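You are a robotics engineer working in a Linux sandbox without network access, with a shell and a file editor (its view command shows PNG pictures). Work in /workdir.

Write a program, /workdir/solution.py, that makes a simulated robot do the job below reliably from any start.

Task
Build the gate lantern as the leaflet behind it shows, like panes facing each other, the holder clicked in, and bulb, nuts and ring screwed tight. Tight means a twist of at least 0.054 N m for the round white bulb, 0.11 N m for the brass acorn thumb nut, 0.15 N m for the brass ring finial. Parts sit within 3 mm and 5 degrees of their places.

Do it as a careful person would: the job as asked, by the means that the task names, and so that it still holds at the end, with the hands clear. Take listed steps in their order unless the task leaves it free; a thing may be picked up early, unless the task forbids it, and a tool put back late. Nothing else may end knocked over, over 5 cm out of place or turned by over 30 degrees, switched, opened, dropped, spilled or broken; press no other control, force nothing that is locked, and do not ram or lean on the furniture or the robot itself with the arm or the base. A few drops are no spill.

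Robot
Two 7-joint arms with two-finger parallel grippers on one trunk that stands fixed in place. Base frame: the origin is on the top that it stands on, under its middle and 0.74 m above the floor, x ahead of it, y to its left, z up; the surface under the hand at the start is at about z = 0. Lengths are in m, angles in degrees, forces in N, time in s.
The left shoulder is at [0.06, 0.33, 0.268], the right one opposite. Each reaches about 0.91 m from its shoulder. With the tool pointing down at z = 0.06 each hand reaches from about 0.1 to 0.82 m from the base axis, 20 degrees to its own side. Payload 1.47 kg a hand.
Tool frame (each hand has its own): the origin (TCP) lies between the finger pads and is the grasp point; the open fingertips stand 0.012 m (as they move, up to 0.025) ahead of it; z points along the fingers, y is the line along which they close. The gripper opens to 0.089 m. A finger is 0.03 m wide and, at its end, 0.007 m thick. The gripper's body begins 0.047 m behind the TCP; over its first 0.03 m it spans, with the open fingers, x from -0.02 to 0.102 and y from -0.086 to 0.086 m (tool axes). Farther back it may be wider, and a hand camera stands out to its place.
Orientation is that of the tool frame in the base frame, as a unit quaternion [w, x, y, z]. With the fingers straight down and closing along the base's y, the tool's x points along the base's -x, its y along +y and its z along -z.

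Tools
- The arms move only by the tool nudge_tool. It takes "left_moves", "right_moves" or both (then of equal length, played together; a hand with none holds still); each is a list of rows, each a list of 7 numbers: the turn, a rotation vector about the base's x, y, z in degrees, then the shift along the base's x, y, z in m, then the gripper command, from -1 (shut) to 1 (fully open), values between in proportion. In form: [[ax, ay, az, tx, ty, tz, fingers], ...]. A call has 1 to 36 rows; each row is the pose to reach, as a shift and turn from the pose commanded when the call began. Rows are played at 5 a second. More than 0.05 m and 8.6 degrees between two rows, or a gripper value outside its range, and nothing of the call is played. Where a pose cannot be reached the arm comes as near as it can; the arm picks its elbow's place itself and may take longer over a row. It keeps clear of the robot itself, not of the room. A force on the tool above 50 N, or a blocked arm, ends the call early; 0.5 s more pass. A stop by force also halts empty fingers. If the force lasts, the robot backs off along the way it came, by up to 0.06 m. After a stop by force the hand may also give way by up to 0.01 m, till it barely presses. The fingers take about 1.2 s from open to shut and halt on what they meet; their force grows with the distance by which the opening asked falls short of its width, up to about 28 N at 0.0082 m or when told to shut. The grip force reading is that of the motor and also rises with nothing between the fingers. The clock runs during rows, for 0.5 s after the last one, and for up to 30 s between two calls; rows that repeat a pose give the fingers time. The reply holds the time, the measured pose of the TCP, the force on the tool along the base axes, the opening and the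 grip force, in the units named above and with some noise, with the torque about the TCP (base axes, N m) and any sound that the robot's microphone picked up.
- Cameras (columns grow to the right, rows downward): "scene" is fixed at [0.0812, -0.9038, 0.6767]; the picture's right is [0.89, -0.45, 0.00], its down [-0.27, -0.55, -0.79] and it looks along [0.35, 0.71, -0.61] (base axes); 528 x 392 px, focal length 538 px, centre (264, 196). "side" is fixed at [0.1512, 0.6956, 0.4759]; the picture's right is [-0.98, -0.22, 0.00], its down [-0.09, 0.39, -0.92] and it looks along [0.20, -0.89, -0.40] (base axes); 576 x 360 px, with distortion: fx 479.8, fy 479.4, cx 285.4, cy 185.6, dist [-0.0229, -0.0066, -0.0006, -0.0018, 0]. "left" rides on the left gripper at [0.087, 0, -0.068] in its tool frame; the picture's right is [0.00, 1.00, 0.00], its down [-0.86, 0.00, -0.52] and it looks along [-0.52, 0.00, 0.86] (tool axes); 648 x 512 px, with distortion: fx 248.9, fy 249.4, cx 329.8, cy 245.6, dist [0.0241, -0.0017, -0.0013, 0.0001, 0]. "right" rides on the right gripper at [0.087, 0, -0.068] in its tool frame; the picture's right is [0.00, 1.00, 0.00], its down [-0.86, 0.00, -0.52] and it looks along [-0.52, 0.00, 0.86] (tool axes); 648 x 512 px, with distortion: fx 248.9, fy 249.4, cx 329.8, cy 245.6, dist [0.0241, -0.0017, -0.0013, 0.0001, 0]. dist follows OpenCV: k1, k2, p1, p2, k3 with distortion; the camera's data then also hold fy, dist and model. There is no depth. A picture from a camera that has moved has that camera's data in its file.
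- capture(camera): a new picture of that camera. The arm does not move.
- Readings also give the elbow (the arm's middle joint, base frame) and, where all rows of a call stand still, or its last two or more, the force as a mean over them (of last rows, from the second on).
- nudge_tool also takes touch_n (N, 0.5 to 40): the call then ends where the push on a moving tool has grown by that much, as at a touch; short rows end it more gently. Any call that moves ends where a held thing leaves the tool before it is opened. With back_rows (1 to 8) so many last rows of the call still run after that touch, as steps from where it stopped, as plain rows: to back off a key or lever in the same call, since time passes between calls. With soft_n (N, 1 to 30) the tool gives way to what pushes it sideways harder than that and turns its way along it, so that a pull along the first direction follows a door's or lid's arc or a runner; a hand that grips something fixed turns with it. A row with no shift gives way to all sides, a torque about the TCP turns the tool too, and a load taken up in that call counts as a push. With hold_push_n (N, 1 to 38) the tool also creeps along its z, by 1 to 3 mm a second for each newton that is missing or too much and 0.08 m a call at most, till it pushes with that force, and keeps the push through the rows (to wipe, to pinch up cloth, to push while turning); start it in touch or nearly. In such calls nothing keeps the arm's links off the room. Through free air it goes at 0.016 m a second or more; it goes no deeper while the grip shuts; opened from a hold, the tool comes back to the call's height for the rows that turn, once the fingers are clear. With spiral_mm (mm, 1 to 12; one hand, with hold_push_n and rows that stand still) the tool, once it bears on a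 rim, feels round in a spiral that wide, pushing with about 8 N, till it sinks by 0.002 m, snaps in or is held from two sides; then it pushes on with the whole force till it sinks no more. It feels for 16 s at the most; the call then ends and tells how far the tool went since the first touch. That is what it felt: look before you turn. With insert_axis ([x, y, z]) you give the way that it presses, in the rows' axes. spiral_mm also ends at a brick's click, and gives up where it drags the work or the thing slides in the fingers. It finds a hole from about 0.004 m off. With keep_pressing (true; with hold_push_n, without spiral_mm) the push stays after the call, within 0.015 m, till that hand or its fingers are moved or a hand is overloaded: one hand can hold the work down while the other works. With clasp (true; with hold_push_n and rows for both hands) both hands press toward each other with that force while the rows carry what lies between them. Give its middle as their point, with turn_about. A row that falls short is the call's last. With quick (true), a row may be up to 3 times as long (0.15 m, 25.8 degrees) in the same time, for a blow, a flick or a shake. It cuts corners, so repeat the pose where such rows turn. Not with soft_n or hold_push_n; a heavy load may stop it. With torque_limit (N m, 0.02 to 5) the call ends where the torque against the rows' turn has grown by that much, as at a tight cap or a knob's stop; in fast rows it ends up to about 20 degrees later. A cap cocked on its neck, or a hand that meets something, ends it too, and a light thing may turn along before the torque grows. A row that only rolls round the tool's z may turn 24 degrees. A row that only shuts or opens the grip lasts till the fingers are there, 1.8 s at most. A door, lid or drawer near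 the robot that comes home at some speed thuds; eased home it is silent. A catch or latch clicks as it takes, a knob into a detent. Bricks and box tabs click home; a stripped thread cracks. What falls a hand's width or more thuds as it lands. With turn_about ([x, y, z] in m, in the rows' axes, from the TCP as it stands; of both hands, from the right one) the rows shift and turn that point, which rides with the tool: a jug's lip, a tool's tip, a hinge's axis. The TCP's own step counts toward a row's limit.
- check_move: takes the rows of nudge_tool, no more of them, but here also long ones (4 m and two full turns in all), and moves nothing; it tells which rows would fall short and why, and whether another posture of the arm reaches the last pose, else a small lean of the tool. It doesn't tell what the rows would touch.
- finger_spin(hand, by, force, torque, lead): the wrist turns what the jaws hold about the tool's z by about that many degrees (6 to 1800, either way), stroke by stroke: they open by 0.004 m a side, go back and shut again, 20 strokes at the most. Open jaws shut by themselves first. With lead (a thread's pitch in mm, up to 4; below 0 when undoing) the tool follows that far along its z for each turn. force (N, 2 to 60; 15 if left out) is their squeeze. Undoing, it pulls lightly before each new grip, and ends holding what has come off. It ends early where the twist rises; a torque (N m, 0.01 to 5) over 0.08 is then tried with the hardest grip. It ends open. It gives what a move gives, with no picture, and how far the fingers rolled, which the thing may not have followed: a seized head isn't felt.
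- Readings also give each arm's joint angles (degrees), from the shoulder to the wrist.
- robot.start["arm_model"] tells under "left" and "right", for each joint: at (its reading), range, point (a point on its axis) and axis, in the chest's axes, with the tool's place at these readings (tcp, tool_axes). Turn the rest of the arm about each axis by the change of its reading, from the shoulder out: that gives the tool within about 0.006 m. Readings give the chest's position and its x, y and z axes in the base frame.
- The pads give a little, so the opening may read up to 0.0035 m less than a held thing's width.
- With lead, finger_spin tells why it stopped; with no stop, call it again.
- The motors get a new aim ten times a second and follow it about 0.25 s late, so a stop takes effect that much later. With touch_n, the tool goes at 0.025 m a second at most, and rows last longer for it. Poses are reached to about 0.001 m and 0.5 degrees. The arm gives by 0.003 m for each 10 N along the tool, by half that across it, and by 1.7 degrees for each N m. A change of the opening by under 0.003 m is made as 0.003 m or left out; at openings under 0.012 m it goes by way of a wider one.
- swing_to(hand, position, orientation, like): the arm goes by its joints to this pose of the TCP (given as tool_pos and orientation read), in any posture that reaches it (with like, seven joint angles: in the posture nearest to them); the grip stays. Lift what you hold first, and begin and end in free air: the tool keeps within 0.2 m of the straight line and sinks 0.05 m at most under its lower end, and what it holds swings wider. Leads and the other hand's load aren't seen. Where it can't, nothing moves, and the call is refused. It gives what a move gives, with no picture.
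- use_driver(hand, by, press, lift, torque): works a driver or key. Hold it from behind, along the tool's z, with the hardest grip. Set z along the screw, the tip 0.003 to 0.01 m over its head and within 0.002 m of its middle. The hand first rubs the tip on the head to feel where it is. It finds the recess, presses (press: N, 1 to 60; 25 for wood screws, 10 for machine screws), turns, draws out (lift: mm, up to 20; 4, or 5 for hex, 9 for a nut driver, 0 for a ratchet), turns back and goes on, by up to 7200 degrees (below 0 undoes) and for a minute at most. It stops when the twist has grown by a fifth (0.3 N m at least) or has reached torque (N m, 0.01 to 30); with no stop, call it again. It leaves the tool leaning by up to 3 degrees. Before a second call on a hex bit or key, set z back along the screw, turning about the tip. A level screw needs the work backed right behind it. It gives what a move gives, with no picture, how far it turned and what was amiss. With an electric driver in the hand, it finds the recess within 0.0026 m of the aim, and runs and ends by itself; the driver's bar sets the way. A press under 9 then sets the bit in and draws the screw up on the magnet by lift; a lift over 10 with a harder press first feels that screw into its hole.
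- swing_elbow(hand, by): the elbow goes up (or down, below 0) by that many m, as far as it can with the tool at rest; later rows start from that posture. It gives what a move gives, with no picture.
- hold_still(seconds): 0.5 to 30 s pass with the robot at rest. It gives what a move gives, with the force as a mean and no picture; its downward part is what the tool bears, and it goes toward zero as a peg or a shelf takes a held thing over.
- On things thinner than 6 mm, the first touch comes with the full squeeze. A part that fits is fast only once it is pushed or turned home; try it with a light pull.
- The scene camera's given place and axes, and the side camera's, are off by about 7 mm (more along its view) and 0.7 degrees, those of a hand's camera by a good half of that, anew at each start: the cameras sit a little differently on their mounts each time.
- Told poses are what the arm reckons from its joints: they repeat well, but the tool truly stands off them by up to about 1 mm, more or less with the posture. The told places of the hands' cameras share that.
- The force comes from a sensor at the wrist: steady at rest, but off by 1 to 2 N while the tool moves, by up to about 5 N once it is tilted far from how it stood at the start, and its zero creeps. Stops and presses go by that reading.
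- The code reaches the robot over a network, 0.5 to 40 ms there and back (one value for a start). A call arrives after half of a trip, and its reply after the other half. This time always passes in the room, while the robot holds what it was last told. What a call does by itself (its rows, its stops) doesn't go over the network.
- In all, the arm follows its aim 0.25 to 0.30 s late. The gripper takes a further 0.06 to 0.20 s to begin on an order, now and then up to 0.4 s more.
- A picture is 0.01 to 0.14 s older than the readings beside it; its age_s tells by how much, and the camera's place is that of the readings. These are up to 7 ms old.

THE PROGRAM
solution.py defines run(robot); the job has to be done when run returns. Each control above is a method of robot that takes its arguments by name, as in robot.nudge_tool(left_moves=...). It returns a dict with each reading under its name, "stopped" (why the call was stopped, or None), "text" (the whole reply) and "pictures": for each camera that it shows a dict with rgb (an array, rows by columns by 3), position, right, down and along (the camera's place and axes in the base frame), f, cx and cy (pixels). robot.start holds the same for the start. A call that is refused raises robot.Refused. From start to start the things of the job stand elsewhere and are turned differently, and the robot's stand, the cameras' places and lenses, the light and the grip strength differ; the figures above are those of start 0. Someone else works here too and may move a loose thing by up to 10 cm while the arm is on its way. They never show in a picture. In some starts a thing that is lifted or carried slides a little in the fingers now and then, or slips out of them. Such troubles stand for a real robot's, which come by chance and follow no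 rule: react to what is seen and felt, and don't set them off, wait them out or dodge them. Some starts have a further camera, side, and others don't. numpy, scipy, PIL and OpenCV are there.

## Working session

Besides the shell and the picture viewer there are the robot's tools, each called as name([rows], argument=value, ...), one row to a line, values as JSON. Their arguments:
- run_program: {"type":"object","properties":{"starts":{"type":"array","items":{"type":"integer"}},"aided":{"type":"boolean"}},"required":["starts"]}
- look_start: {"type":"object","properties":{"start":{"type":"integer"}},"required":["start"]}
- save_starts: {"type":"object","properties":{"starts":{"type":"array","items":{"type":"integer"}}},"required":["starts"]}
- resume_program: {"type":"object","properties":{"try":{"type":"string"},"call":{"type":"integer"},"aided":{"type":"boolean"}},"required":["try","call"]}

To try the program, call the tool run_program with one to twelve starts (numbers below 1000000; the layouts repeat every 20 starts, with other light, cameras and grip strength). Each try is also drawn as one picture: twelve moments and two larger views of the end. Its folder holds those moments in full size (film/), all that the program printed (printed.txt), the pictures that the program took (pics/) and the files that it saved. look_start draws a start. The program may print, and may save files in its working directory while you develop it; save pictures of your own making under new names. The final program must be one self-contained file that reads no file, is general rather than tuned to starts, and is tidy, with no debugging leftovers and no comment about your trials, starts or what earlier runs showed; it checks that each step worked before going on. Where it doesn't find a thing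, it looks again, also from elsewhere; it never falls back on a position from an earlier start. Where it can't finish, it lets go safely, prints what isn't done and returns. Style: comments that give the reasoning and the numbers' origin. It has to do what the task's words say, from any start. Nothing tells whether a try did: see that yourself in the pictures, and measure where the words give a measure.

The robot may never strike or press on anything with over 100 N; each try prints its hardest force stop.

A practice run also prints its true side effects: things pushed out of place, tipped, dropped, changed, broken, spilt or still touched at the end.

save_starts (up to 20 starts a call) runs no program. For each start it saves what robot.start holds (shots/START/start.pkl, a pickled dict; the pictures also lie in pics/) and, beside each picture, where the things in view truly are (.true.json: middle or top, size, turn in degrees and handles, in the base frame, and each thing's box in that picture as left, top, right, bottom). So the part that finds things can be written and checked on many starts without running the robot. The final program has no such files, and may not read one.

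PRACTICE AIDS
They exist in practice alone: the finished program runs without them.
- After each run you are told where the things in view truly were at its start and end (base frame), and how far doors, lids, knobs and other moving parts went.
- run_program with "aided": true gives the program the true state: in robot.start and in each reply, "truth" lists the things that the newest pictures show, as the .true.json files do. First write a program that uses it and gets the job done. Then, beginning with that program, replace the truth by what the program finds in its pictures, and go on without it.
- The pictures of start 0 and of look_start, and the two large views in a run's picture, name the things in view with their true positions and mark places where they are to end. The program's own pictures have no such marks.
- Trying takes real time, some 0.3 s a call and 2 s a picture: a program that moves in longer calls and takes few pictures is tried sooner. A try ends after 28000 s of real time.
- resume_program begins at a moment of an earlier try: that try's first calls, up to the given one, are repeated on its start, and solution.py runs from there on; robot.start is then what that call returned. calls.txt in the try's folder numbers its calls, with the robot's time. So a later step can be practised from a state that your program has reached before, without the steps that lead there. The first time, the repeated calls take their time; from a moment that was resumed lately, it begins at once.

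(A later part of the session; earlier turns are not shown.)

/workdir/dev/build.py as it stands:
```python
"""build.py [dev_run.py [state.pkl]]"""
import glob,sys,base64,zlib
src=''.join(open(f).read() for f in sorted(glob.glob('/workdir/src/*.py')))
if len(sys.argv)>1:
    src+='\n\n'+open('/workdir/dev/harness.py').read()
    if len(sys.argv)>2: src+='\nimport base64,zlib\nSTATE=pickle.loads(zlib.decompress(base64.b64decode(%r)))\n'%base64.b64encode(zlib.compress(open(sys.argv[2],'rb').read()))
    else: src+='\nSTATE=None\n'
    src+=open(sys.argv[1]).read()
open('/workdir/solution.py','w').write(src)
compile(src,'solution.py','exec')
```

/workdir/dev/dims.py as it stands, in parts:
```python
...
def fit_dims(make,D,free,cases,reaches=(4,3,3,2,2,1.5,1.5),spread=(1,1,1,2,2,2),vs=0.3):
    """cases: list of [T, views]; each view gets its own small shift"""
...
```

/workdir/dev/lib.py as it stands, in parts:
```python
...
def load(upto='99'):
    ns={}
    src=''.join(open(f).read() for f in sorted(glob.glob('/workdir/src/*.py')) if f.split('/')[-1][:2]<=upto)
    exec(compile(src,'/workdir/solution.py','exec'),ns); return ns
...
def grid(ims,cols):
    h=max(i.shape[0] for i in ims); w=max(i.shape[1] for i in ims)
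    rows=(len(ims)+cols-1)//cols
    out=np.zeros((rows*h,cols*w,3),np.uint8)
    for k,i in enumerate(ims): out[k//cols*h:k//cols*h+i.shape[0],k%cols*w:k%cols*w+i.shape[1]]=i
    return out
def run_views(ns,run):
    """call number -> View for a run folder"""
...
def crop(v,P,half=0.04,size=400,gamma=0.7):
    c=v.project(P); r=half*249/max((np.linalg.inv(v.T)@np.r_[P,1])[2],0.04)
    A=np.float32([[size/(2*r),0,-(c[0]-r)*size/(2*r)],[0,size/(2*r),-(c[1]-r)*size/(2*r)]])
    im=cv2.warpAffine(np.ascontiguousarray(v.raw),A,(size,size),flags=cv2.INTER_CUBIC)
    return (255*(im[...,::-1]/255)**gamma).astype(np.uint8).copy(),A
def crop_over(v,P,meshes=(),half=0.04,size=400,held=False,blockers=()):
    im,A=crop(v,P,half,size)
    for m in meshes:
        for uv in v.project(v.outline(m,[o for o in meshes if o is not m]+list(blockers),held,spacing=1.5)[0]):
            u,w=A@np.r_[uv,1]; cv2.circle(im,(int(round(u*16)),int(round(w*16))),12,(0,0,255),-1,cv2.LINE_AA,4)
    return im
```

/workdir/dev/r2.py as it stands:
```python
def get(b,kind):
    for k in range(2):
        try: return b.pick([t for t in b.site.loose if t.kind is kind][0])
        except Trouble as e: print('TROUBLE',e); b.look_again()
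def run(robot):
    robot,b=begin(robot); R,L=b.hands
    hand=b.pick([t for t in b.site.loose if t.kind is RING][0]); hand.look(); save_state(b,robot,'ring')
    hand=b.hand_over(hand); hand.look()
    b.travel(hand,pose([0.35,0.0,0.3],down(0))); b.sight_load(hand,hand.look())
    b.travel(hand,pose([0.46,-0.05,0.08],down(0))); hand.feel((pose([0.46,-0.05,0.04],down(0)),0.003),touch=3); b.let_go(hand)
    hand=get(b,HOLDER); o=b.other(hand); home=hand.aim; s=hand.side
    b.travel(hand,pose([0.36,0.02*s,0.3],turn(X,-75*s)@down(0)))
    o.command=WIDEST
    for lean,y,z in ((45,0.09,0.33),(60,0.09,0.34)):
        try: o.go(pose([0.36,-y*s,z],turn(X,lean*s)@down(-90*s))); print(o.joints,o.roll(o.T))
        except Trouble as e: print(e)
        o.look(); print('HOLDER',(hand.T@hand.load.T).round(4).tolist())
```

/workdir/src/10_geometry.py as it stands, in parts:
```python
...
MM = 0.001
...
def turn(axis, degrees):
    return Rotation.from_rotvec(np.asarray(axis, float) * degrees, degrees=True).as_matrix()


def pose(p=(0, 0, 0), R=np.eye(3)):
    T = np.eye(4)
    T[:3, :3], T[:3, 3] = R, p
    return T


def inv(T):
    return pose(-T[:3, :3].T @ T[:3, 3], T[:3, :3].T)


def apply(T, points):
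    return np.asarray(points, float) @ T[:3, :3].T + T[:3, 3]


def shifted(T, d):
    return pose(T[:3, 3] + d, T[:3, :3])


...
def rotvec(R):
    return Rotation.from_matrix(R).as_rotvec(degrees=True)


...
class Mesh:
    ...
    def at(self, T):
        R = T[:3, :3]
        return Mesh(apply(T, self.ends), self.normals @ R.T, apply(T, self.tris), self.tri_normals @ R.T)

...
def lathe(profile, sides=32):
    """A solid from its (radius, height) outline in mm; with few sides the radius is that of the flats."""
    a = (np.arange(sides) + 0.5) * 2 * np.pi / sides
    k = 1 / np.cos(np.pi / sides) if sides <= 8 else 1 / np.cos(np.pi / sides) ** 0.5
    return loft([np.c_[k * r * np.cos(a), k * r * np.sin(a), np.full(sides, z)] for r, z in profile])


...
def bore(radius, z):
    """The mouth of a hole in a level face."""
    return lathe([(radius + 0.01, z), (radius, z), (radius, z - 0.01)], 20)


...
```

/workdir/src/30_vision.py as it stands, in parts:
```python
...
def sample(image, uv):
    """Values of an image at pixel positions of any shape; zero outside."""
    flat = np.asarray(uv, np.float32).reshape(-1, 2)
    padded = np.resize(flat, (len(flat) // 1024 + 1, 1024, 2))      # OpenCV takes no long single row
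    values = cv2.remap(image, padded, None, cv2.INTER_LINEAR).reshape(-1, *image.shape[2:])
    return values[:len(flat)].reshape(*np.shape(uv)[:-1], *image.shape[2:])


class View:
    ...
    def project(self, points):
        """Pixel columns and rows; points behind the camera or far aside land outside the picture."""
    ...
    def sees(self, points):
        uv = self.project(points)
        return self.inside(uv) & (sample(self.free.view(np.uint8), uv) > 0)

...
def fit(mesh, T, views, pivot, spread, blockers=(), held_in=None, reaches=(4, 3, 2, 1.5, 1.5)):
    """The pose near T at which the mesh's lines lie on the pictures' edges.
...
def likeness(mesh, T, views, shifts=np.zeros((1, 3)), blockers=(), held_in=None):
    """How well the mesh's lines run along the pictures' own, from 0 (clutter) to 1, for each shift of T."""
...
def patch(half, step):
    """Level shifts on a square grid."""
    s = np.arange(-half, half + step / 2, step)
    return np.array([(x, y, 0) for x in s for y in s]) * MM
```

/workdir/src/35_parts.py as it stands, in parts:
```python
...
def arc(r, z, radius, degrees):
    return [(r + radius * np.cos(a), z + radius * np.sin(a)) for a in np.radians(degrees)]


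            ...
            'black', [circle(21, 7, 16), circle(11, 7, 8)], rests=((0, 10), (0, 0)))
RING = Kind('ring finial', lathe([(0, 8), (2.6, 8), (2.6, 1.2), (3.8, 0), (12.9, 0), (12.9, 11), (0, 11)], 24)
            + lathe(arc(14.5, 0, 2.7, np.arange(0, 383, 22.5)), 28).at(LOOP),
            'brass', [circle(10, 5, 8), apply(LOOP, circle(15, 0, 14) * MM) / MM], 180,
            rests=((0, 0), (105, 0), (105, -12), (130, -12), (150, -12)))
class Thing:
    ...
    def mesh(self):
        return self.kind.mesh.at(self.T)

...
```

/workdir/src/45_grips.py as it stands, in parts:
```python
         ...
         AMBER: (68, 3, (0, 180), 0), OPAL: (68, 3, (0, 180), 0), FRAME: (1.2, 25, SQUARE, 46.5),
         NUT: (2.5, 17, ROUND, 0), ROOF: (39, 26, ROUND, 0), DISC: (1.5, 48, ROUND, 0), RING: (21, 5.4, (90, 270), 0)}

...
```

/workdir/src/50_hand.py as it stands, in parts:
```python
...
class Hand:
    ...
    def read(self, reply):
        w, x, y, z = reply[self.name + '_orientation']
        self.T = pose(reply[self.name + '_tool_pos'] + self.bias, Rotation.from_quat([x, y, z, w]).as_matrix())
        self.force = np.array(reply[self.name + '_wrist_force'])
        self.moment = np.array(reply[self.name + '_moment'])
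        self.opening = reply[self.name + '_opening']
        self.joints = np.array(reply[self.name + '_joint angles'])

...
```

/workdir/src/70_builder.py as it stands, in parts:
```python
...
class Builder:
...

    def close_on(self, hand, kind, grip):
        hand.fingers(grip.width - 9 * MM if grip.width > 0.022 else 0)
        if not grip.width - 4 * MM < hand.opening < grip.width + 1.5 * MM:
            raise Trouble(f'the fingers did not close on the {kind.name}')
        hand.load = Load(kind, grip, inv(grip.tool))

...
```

resume_program(try="008_start9", call=38)

```text
start 9: the program crashed; ended at 94 s after 15 calls; force stops 0; side effects: la ring is still touched; picture: runs/021_start9/film.png
truly, at the start (base frame, m): silver cone reflector middle [0.347, 0.06, 0.032], turned -76.0 degrees; grooved corner post middle [0.255, 0.155, 0.06], turned -90.0 degrees; amber pane middle [0.255, 0.245, 0.056], turned -90.0 degrees; grooved corner post middle [0.325, 0.155, 0.06], turned -90.0 degrees; opal pane middle [0.325, 0.245, 0.056], turned -90.0 degrees; grooved corner post middle [0.395, 0.155, 0.06], turned -90.0 degrees; amber pane middle [0.395, 0.245, 0.056], turned -90.0 degrees; grooved corner post middle [0.465, 0.155, 0.06], turned -90.0 degrees; opal pane middle [0.465, 0.245, 0.056], turned -90.0 degrees; square top frame middle [0.345, -0.22, 0.031], turned -90.0 degrees; copper lantern roof middle [0.47, -0.22, 0.047], turned -90.0 degrees; black rain disc middle [0.34, -0.345, 0.027], turned -90.0 degrees; ivory lamp holder middle [0.255, 0.07, 0.035], turned -90.0 degrees; round white bulb middle [0.415, 0.075, 0.049], turned -90.0 degrees; brass acorn thumb nut middle [0.245, -0.18, 0.021], turned -90.0 degrees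; brass acorn thumb nut middle [0.245, -0.235, 0.021], turned -90.0 degrees
truly, at the end (base frame, m): silver cone reflector middle [0.347, 0.06, 0.032], turned -76.0 degrees; grooved corner post middle [0.255, 0.155, 0.06], turned -90.0 degrees; amber pane middle [0.255, 0.245, 0.056], turned -90.0 degrees; grooved corner post middle [0.325, 0.155, 0.06], turned -90.0 degrees; opal pane middle [0.325, 0.245, 0.056], turned -90.0 degrees; grooved corner post middle [0.395, 0.155, 0.06], turned -90.0 degrees; amber pane middle [0.395, 0.245, 0.056], turned -90.0 degrees; grooved corner post middle [0.465, 0.155, 0.06], turned -90.0 degrees; opal pane middle [0.465, 0.245, 0.056], turned -90.0 degrees; square top frame middle [0.345, -0.22, 0.031], turned -90.0 degrees; copper lantern roof middle [0.47, -0.22, 0.047], turned -90.0 degrees; black rain disc middle [0.34, -0.345, 0.027], turned -90.0 degrees; ivory lamp holder middle [0.255, 0.07, 0.035], turned -90.0 degrees; round white bulb middle [0.415, 0.075, 0.049], turned -90.0 degrees; brass acorn thumb nut middle [0.245, -0.18, 0.021], turned -90.0 degrees; brass acorn thumb nut middle [0.245, -0.235, 0.021], turned -90.0 degrees
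  grip right 6.0 3.0 51 12 [-20.9   5.7 -11.4] [ 0.1  -0.18 -0.98] [-0.23  0.06  0.97]
   [39] t=73.3 nudge l 12  p=[299.2, 471.1, 299.7] F=[0.2, 0.1, -0.2] Mz=0.01 w=88.9/0.0 
   [40] t=75.9 nudge r 10  p=[347.7, -438.4, 61.3] F=[0.0, 0.1, 0.2] Mz=0.01 w=58.1/0.1 
   [41] capture right
  seen [-0.2  0.   0.3] [ 5.7  2.3 -3.6] 0.61
  grip right 6.0 3.0 49 7 [-20.2   8.   -8.2] [ 0.09 -0.18 -0.98] [-0.22  0.09  0.97]
   [42] t=77.8 nudge r 3  p=[350.1, -436.7, 59.5] F=[-0.1, 0.0, 0.2] Mz=0.02 w=32.8/0.2 
   [43] t=79.3 nudge r 5 {'touch_n': 4.0} p=[352.4, -440.4, 36.6] F=[0.0, -0.1, 0.3] Mz=0.01 w=32.8/0.1 
   [44] t=80.5 nudge r 1  p=[352.5, -440.4, 36.6] F=[0.2, -0.1, 0.3] Mz=0.0 w=25.5/19.7 
   [45] t=81.8 nudge r 4  p=[352.2, -440.9, 66.6] F=[0.1, -0.2, -0.3] Mz=0.0 w=25.5/19.8 
   [46] capture right
STATE ring at call 46
   [47] t=86.5 nudge r 21  p=[360.8, -20.3, 261.5] F=[-0.5, 0.8, -0.2] Mz=-0.07 w=25.5/19.2 
[  38.7  -23.2   -8.1  147.3   63.3   45.1 -102.7] 44.22758170688664
   [48] capture right
   [49] t=89.7 nudge l 13  p=[359.4, 65.4, 300.1] F=[0.0, 0.3, -0.1] Mz=0.0 w=37.2/0.2 
[ 76.1 -47.6 -47.  150.9  16.5  36.5  41.6] 62.93905367249613
   [50] capture left
  offered [ 0.  -0.8  0.7] [-0.5 -1.  -0.2] [0.52447244]
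   [51] t=90.9 nudge l 3  p=[360.5, 65.9, 299.5] F=[-0.2, 0.2, 0.0] Mz=0.02 w=17.2/0.0 
   [52] t=93.1 nudge l 8 {'touch_n': 4.0} p=[360.9, 37.2, 277.3] F=[0.1, 0.0, 0.2] Mz=-0.01 w=17.2/0.0 
   [53] t=94.2 nudge l 1  p=[360.9, 37.2, 277.0] F=[0.2, 0.2, 0.4] Mz=-0.1 w=7.3/24.9 
Traceback (most recent call last):
  File "solution.py", line 1269, in run
    hand=b.hand_over(hand); hand.look()
  File "solution.py", line 1131, in hand_over
    self.close_on(taker, kind, grip)
    ~~~~~~~~~~~~~^^^^^^^^^^^^^^^^^^^
  File "solution.py", line 1103, in close_on
    raise Trouble(f'the fingers did not close on the {kind.name}')
<run_path>.Trouble: the fingers did not close on the ring finial
```

```bash
cd /workdir/dev; cat > t20.py <<'EOF'
from dims import *
ns=load(); globals().update(ns)
V=run_views(ns,'021_start9'); V0=run_views(ns,'020_start9'); V8=run_views(ns,'008_start9')
st=pickle.load(open('../runs/008_start9/state_bearings.pkl','rb'))['site']
T=[T for k,T in st['loose'] if k=='ring finial'][0]; P=apply(T,RING.middle)
vs=[V[41],V0[41]]+sorted([v for v in V8.values() if v.sees(P[None])[0]],key=lambda v:np.linalg.norm(v.eye-P))[:2]
def make(D):
    return lathe([(0,8),(2.6,8),(2.6,1.2),(D['cs'],0),(D['r'],0),(D['r'],D['h']),(0,D['h'])],24)+lathe(arc(D['R'],0,D['w'],np.arange(0,383,22.5)),28).at(pose([0,0,D['z']*MM],turn(Y,90)))
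D=dict(cs=3.8,r=12.9,h=11,R=14.5,w=2.7,z=27.3)
H=V[48].tool@V[48].load[1]; V[48].held=True
cases=[[T,vs],[H,[V[48],V[50]]]]
fit_dims(make,D,list(D),cases,spread=(1,1,1,4,4,4),vs=0.5)
m=make(D); Q=apply(H,RING.middle)
cv2.imwrite('../v/a.png',grid([crop_over(vs[0],P,[m.at(cases[0][0])],0.03,450),crop_over(vs[2],P,[m.at(cases[0][0])],0.03,450),crop_over(V[48],Q,[m.at(cases[1][0])],0.035,450,True),crop_over(V[50],Q,[m.at(cases[1][0])],0.035,450)],2))
print(rotvec((inv(H)@cases[1][0])[:3,:3]),(inv(H)@cases[1][0])[:3,3])
EOF
python3 t20.py
```

```text
{'cs': 4.4, 'r': 12.7, 'h': 10.93, 'R': 14.48, 'w': 2.7, 'z': 27.3} res 0.44
[ 0.33634399  0.77121545 -0.27402972] [-0.00061588  0.00027686  0.00010204]
```

View /workdir/v/a.png

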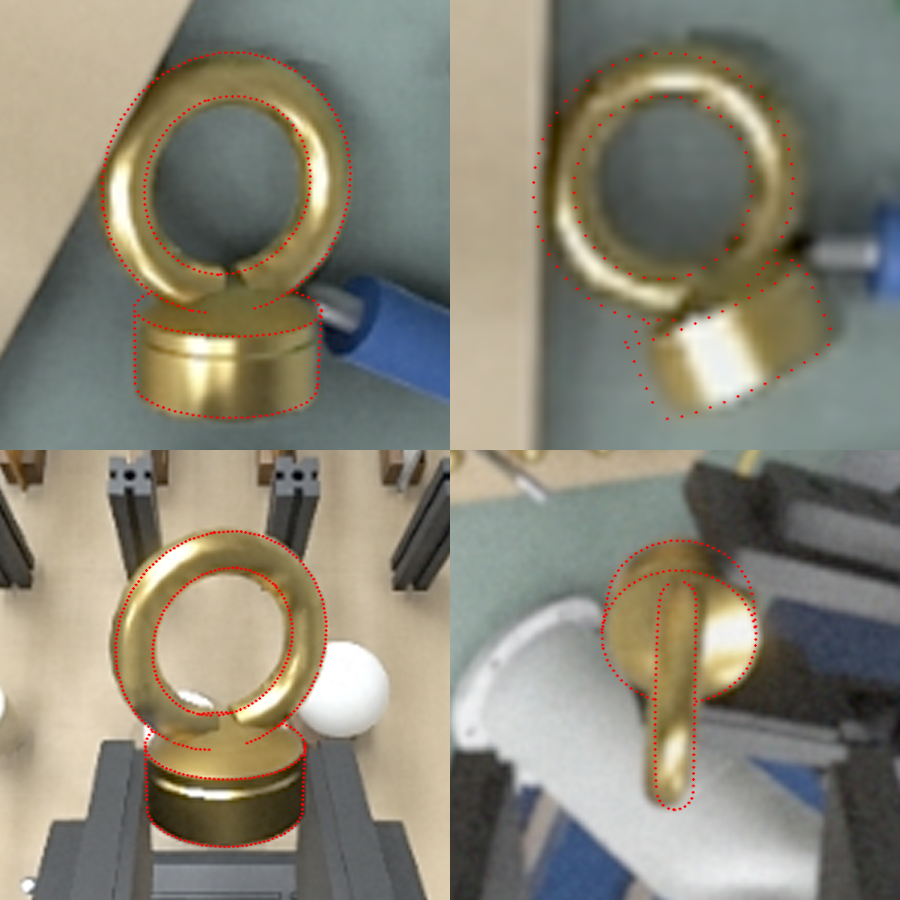

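```bash
cd /workdir; sed -i 's/arc(14.5, 0, 2.7,/arc(14.3, 0, 2.9,/; s/(2.6, 1.2), (3.8, 0)/(2.6, 1.5), (4.2, 0)/' src/35_parts.py; sed -i 's/RING: (21, 5.4,/RING: (21, 5.8,/' src/45_grips.py
python3 - <<'EOF'
s=open('src/70_builder.py').read()
s=s.replace("def close_on(self, hand, kind, grip):","def close_on(self, hand, kind, grip, slack=1.5 * MM):").replace("grip.width + 1.5 * MM:","grip.width + slack:").replace("self.close_on(taker, kind, grip)","self.close_on(taker, kind, grip, slack=4 * MM)      # the part may sit askew till the giver lets go")
open('src/70_builder.py','w').write(s)
EOF
python3 dev/build.py dev/r2.py runs/008_start9/state_bearings.pkl
```

```text
(no output)
```

resume_program(try="008_start9", call=38)

```text
start 9: the program ran to its end; ended at 181 s after 61 calls; force stops 0; side effects: la holder is still touched; picture: runs/022_start9/film.png
truly, at the start (base frame, m): silver cone reflector middle [0.347, 0.06, 0.032], turned -76.0 degrees; grooved corner post middle [0.255, 0.155, 0.06], turned -90.0 degrees; amber pane middle [0.255, 0.245, 0.056], turned -90.0 degrees; grooved corner post middle [0.325, 0.155, 0.06], turned -90.0 degrees; opal pane middle [0.325, 0.245, 0.056], turned -90.0 degrees; grooved corner post middle [0.395, 0.155, 0.06], turned -90.0 degrees; amber pane middle [0.395, 0.245, 0.056], turned -90.0 degrees; grooved corner post middle [0.465, 0.155, 0.06], turned -90.0 degrees; opal pane middle [0.465, 0.245, 0.056], turned -90.0 degrees; square top frame middle [0.345, -0.22, 0.031], turned -90.0 degrees; copper lantern roof middle [0.47, -0.22, 0.047], turned -90.0 degrees; black rain disc middle [0.34, -0.345, 0.027], turned -90.0 degrees; ivory lamp holder middle [0.255, 0.07, 0.035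], turned -90.0 degrees; round white bulb middle [0.415, 0.075, 0.049], turned -90.0 degrees; brass acorn thumb nut middle [0.245, -0.18, 0.021], turned -90.0 degrees; brass acorn thumb nut middle [0.245, -0.235, 0.021], turned -90.0 degrees
truly, at the end (base frame, m): silver cone reflector middle [0.347, 0.06, 0.032], turned -76.0 degrees; grooved corner post middle [0.255, 0.155, 0.06], turned -90.0 degrees; amber pane middle [0.255, 0.245, 0.056], turned -90.0 degrees; grooved corner post middle [0.325, 0.155, 0.06], turned -90.0 degrees; opal pane middle [0.325, 0.245, 0.056], turned -90.0 degrees; grooved corner post middle [0.395, 0.155, 0.06], turned -90.0 degrees; amber pane middle [0.395, 0.245, 0.056], turned -90.0 degrees; grooved corner post middle [0.465, 0.155, 0.06], turned -90.0 degrees; opal pane middle [0.465, 0.245, 0.056], turned -90.0 degrees; square top frame middle [0.345, -0.22, 0.031], turned -90.0 degrees; copper lantern roof middle [0.47, -0.22, 0.047], turned -90.0 degrees; black rain disc middle [0.34, -0.345, 0.027], turned -90.0 degrees; ivory lamp holder middle [0.358, -0.009, 0.293], turned -4.0 degrees; round white bulb middle [0.415, 0.075, 0.049], turned -90.0 degrees; brass acorn thumb nut middle [0.245, -0.18, 0.021], turned -90.0 degrees; brass acorn thumb nut middle [0.245, -0.235, 0.021], turned -90.0 degrees
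0 
   [69] capture right
   [70] t=123.5 nudge r 12  p=[250.4, -279.4, 260.2] F=[0.2, 0.2, 0.2] Mz=0.0 w=88.9/0.1 
   [71] capture right
   [72] t=126.4 nudge r 12  p=[400.1, -220.7, 260.1] F=[0.1, 0.0, 0.2] Mz=0.02 w=88.9/0.0 
   [73] capture right
   [74] t=129.4 nudge r 12  p=[449.7, -119.8, 260.2] F=[0.3, 0.0, 0.2] Mz=0.0 w=88.9/0.0 
   [75] capture right
   [76] t=132.4 nudge r 12  p=[399.3, -20.2, 260.1] F=[0.3, 0.0, -0.2] Mz=0.0 w=88.9/0.0 
   [77] capture right
   [78] t=135.9 nudge r 11  p=[300.9, -469.7, 300.2] F=[0.4, 0.3, 0.1] Mz=0.01 w=88.9/0.0 
   [79] t=137.0 nudge l 3  p=[400.4, 400.9, 260.1] F=[0.4, 0.1, 0.4] Mz=0.0 w=88.9/0.1 
   [80] capture left
   [81] t=140.0 nudge l 12  p=[250.5, 281.1, 261.6] F=[0.5, 0.4, 0.3] Mz=0.0 w=88.9/0.0 
   [82] capture left
   [83] t=143.0 nudge l 12  p=[399.9, 220.0, 261.0] F=[0.4, 0.4, 0.2] Mz=0.0 w=88.9/0.0 
   [84] capture left
   [85] t=146.1 nudge l 12  p=[449.4, 121.6, 260.7] F=[0.4, 0.5, 0.2] Mz=0.01 w=88.9/0.0 
   [86] capture left
   [87] t=149.1 nudge l 12  p=[399.7, 20.3, 260.4] F=[0.2, 0.0, 0.4] Mz=0.02 w=88.9/0.0 
   [88] capture left
  grip left 6.0 3.0 -31 12 [ 0.   0.  51.8] [-0.  0. -1.] [ 0.26 -0.97  0.  ]
   [89] t=164.9 nudge l 14  p=[298.8, 100.7, 93.8] F=[0.8, 0.8, 0.2] Mz=0.0 w=58.1/0.0 
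   [90] capture left
  seen [-0.9 -0.2 -0. ] [-0. -0.  0.] 0.71
  grip left 6.0 3.0 -31 12 [ 0.   0.  51.8] [-0.  0. -1.] [ 0.26 -0.97  0.  ]
   [91] t=166.2 nudge l 3  p=[298.7, 98.6, 91.2] F=[0.1, 0.5, 0.0] Mz=0.0 w=38.1/0.0 
   [92] t=168.0 nudge l 6 {'touch_n': 4.0} p=[299.2, 98.3, 64.5] F=[0.3, 0.4, 0.4] Mz=0.01 w=38.1/0.0 
   [93] t=169.1 nudge l 1  p=[299.1, 98.3, 64.4] F=[0.2, 0.5, 0.4] Mz=0.0 w=25.5/19.0 
   [94] t=170.4 nudge l 4  p=[298.4, 99.2, 94.5] F=[0.6, 0.2, -0.1] Mz=-0.01 w=25.5/19.2 
   [95] t=175.7 nudge l 23  p=[359.0, 19.6, 300.2] F=[-0.6, 0.4, -0.3] Mz=0.07 w=25.5/19.6 
   [96] t=180.4 nudge r 17  p=[360.2, -91.5, 330.9] F=[-0.4, 0.8, 0.4] Mz=-0.04 w=88.9/0.1 
[ -6.7 -34.7  17.2 140.2  56.9  75.2  81.1] -128.25648495911818
   [97] capture right
HOLDER [[0.2588, -0.9659, 0.0, 0.3596], [0.2492, 0.0668, 0.9661, -0.0308], [-0.9332, -0.2501, 0.258, 0.2863], [0.0, 0.0, 0.0, 1.0]]
   [98] t=181.4 nudge r 2  p=[359.7, -91.3, 339.6] F=[-0.6, 0.9, 0.6] Mz=-0.09 w=88.9/0.2 
[ -4.6 -34.   10.2 145.7  68.8  77.5  71.8] -129.30387236365547
   [99] capture right
HOLDER [[0.2588, -0.9659, 0.0, 0.3596], [0.2492, 0.0668, 0.9661, -0.0308], [-0.9332, -0.2501, 0.258, 0.2862], [0.0, 0.0, 0.0, 1.0]]
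```

```bash
cd /workdir; sed -n '22,42p' runs/022_start9/printed.txt | cut -c1-220; cd dev; cat > t21.py <<'EOF'
from dims import *
ns=load(); globals().update(ns)
V=run_views(ns,'022_start9'); print(list(V))
H=np.array([[0.2588, -0.9659, 0.0, 0.3596], [0.2492, 0.0668, 0.9661, -0.0308], [-0.9332, -0.2501, 0.258, 0.2863], [0.0, 0.0, 0.0, 1.0]])
ks=[k for k in V if V[k].load and V[k].load[0]=='ring finial' and V[k].hand=='left']
ims=[crop(V[k],H[:3,3]+[0,0.01,0],0.03,400)[0] for k in (97,99)]+[crop(V[90],np.array([0.299,0.099,0.045]),0.03,400)[0]]
for k in ks:
    T=V[k].tool@V[k].load[1]; ims.append(crop_over(V[k],apply(T,RING.middle),[RING.mesh.at(T)],0.03,400,True))
cv2.imwrite('../v/a.png',grid(ims,3))
EOF
python3 t21.py
```

```text
   [53] t=94.4 nudge l 1  p=[359.7, 39.9, 276.3] F=[0.2, 0.1, 0.0] Mz=-0.05 w=7.3/24.9 
   [54] t=95.5 nudge r 1  p=[359.9, -20.4, 260.4] F=[-0.4, 0.7, 0.5] Mz=-0.05 w=38.1/0.1 
   [55] t=96.8 nudge r 4  p=[360.0, -43.8, 279.6] F=[-0.6, 0.8, 0.4] Mz=-0.08 w=38.1/0.0 
   [56] t=97.8 nudge r 2  p=[359.8, -99.9, 321.6] F=[-0.7, 0.8, 0.5] Mz=-0.08 w=38.1/0.1 
   [57] t=101.9 nudge r 18  p=[299.0, -470.2, 300.4] F=[0.0, -0.2, 0.0] Mz=0.02 w=38.1/0.1 
   [58] capture left
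   [59] t=104.3 nudge l 9  p=[349.5, 1.2, 300.7] F=[0.2, 0.4, -0.4] Mz=0.01 w=6.8/24.4 
   [60] capture left
  load [0.69 0.01 0.3 ] [-0.01  0.75  0.09] 0.68
   [61] t=106.5 nudge l 8  p=[461.0, -48.9, 80.6] F=[0.5, 0.2, -0.1] Mz=0.0 w=6.8/24.6 
   [62] t=108.8 nudge l 14 {'touch_n': 3} p=[460.0, -48.9, 62.0] F=[0.2, 0.5, 0.3] Mz=0.0 w=6.8/24.9 stopped in row 9: TOUCH
   [63] t=109.7 nudge l 1  p=[460.0, -48.9, 61.9] F=[0.2, 0.3, 0.0] Mz=0.01 w=17.2/0.0 
   [64] t=110.8 nudge l 3  p=[460.4, -49.0, 91.5] F=[0.1, 0.3, 0.1] Mz=0.0 w=17.2/0.0 
  grip left 6.0 3.0 8 12 [ 0.   0.  51.8] [-0.  0. -1.] [ 0.71 -0.71  0.  ]
   [65] t=114.2 nudge l 14  p=[255.6, 71.2, 93.1] F=[0.3, 0.1, 0.4] Mz=0.01 w=57.2/0.0 
   [66] capture left
  seen [-4.1 -5.4 -0. ] [ 0. -0. -0.] 0.06
TROUBLE the lamp holder is not where it was
   [67] t=117.8 nudge l 14  p=[300.1, 470.4, 300.7] F=[0.3, -0.3, 0.3] Mz=0.0 w=57.2/0.0 
   [68] t=119.7 nudge r 3  p=[398.8, -401.1, 260.6] F=[0.2, 0.2, 0.1] Mz=0.0 w=88.9/0.0 
   [69] capture right
[41, 46, 48, 50, 58, 60, 66, 69, 71, 73, 75, 77, 80, 82, 84, 86, 88, 90, 97, 99]
```

View /workdir/v/a.png

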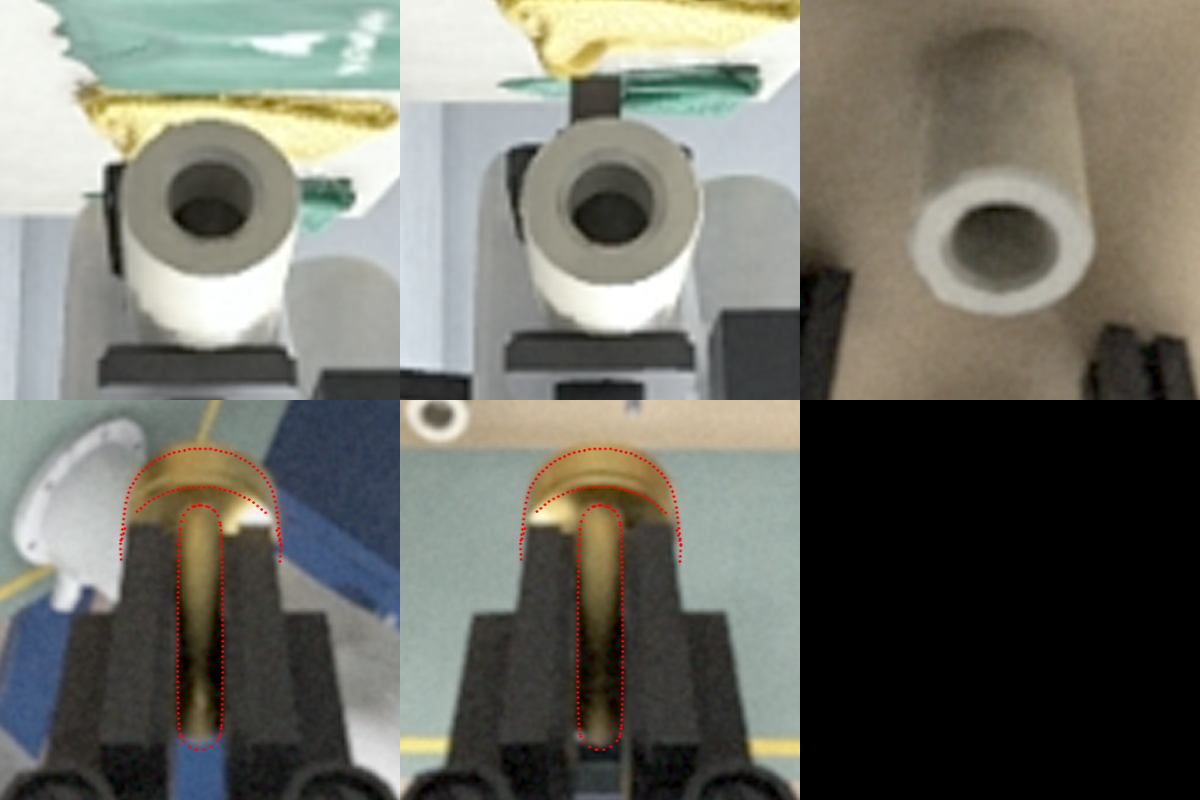

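```bash
cd /workdir; sed -i 's/arc(14.3, 0, 2.9,/arc(14.1, 0, 3.25,/' src/35_parts.py; sed -i 's/RING: (21, 5.8,/RING: (21, 6.9,/' src/45_grips.py; cd dev; cat > t21.py <<'EOF'
from dims import *
ns=load(); globals().update(ns)
V=run_views(ns,'022_start9')
H=np.array([[0.2588, -0.9659, 0.0, 0.3596], [0.2492, 0.0668, 0.9661, -0.0308], [-0.9332, -0.2501, 0.258, 0.2863], [0.0, 0.0, 0.0, 1.0]])
H[:3,:3]=Rotation.from_matrix(H[:3,:3]).as_matrix()
fig=[]
def radial(v,T,z,name):
    r=np.arange(3,14.5,0.25); a=np.radians(np.arange(0,360,5))
    P=np.stack([r[:,None]*np.cos(a),r[:,None]*np.sin(a),np.full((len(r),len(a)),z)],-1)*MM
    g=sample(v.smooth,v.project(apply(T,P)))[...,1]
    print(name,' '.join(f'{x:g}:{y:.0f}' for x,y in zip(r[4:32],g.mean(1)[4:32])))
face=lambda z,s: lathe([(0,0),(13,0),(13,44.5),(0,44.5)])
for k in (97,99):
    sh=patch(4,0.5)@H[:3,:3].T; m=face(0,0); T=shifted(H,sh[likeness(m,H,[V[k]],sh).argmax()]); T=fit(m,T,[V[k]],T,(1,1,1,1,1,0.01)); print((inv(H)@T)[:3,3]); radial(V[k],T,0,'foot')
    fig.append(crop_over(V[k],T[:3,3],[m.at(T),bore(6,0).at(T@pose(R=turn(X,180))),bore(8,0).at(T@pose(R=turn(X,180)))],0.018,400))
T=pose([0.299,0.0985,0.012]); T=fit(m,T,[V[90]],T,(1,1,0.3,.01,.01,.01)); radial(V[90],T,44.5,'top')
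fig.append(crop_over(V[90],apply(T,[0,0,0.0445]),[m.at(T),bore(7,44.51).at(T),bore(9,44.51).at(T)],0.018,400))
cv2.imwrite('../v/a.png',grid(fig,3))
EOF
python3 t21.py
```

```text
[-0.00072172  0.00077871  0.00067725]
foot 4:28 4.25:29 4.5:30 4.75:32 5:35 5.25:39 5.5:44 5.75:50 6:56 6.25:63 6.5:69 6.75:76 7:82 7.25:88 7.5:93 7.75:97 8:101 8.25:104 8.5:107 8.75:108 9:109 9.25:110 9.5:110 9.75:110 10:110 10.25:110 10.5:110 10.75:110
[-0.00025067  0.00146531  0.00037149]
foot 4:33 4.25:34 4.5:36 4.75:40 5:44 5.25:49 5.5:54 5.75:59 6:64 6.25:69 6.5:74 6.75:80 7:87 7.25:94 7.5:101 7.75:107 8:112 8.25:115 8.5:118 8.75:119 9:120 9.25:121 9.5:121 9.75:121 10:121 10.25:121 10.5:121 10.75:121
top 4:36 4.25:37 4.5:37 4.75:37 5:38 5.25:38 5.5:39 5.75:41 6:43 6.25:46 6.5:51 6.75:58 7:66 7.25:76 7.5:87 7.75:99 8:111 8.25:121 8.5:132 8.75:140 9:146 9.25:151 9.5:154 9.75:156 10:157 10.25:158 10.5:158 10.75:157
```

View /workdir/v/a.png

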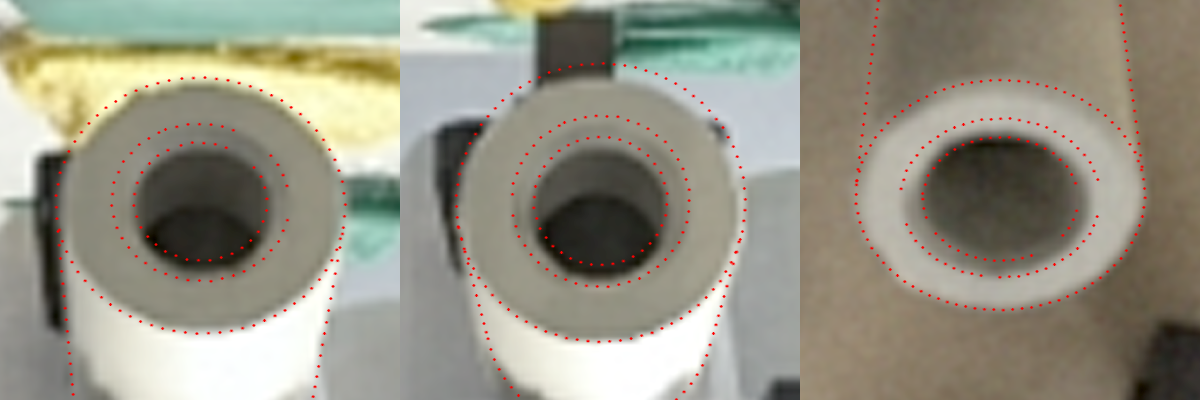

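```bash
cd /workdir; grep -h 'w=[23]\.[0-9]/' runs/013_start9/printed.txt | head -2 | cut -c1-200; grep -n 'snap' runs/0*/printed.txt | head -3 | cut -c1-330; grep -h -B1 -A1 'finge' runs/01[0-5]*/printed.txt | cut -c1-420 | head -12; grep -h -A12 'def run' runs/010_start9/solution.py | cut -c1-250 | head -30
```

```text
   [180] t=412.6 nudge l 1  p=[254.6, 244.9, 105.5] F=[0.4, 0.5, 0.7] Mz=0.0 w=2.9/21.8 
   [181] t=414.0 nudge l 4  p=[254.5, 244.1, 135.5] F=[0.8, 0.1, 0.2] Mz=0.0 w=2.9/22.1 
runs/002_start0/printed.txt:27:    R.go([x,y,z],T); snap(R)
runs/002_start0/printed.txt:29:  File "solution.py", line 31, in snap
runs/002_start0/printed.txt:30:    print('snap',time.time()-t,c['time'],a.p,list(c['pictures']))
   [110] capture left
   [111] t=220.6 finge l  {'by': 360, 'force': 12, 'torque': 0.07, 'lead': 2} p=[351.3, -54.9, 133.3] F=[0.2, 0.2, 0.1] Mz=0.0 w=58.3/0.1 fingers rolled: 360.0 strokes: 4
above [-0.2 -0.2  4.3] [ 0.75  0.13 -0.44] [-0.04  0.02  0.  ]
   [112] t=250.3 finge l  {'by': 360, 'force': 12, 'torque': 0.07, 'lead': 2} p=[350.6, -55.4, 130.4] F=[0.1, 0.6, 0.1] Mz=0.01 w=58.3/0.0 fingers rolled: 360.0 strokes: 4
above [-0.9 -0.7  1.4] [ 0.88  0.45 -0.48] [-0.09  0.03  0.01]
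   [113] t=287.5 finge l  {'by': 360, 'force': 12, 'torque': 0.07, 'lead': 2} p=[350.7, -56.0, 127.3] F=[0.4, 0.2, -0.2] Mz=0.01 w=58.7/0.0 fingers rolled: 350.0 strokes: 5 stopped: the twist at the wrist rose to the torque asked for
above [-0.8 -1.3 -1.7] [1.04 0.51 6.05] [-0.03  0.06  0.01]
   [114] t=299.9 finge l  {'by': 360, 'force': 12, 'torque': 0.07, 'lead': 2} p=[350.6, -56.0, 127.2] F=[0.3, 0.3, 0.3] Mz=0.01 w=58.7/0.0 fingers rolled: 2.0 strokes: 2 stopped: the twist at the wrist rose to the torque asked for
above [-0.9 -1.3 -1.8] [0.97 0.66 3.99] [-0.05  0.04  0.01]
--
STATE nut_on at call 288
   [289] t=627.1 finge r  {'by': 720, 'force': 15, 'torque': 0.14, 'lead': 1} p=[395.5, -8.6, 162.9] F=[0.0, 0.5, 0.3] Mz=0.0 w=26.0/0.0 fingers rolled: 720.0 strokes: 6
def run(robot):
    robot,b=begin(robot); hand=b.hands[1]; seat=SEATS[0]
    goal=raised(hand.aim,-seat.entry-0.005); place=seat.T
    def above(): print('above',((hand.p-goal[:3,3])*1000).round(1),rotvec(hand.T[:3,:3]@goal[:3,:3].T).round(2),hand.moment)
    hand.fingers(0)
    hand.feel((raised(goal,-0.003),0.001),touch=3); above()
    hand.press(goal,32,lambda: above() or hand.p[2]<goal[2,3]-0.004)
    hand.play([raised(goal,hand.p[2]-goal[2,3])]*2); above()
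    b.let_go(hand); hand.look()
```

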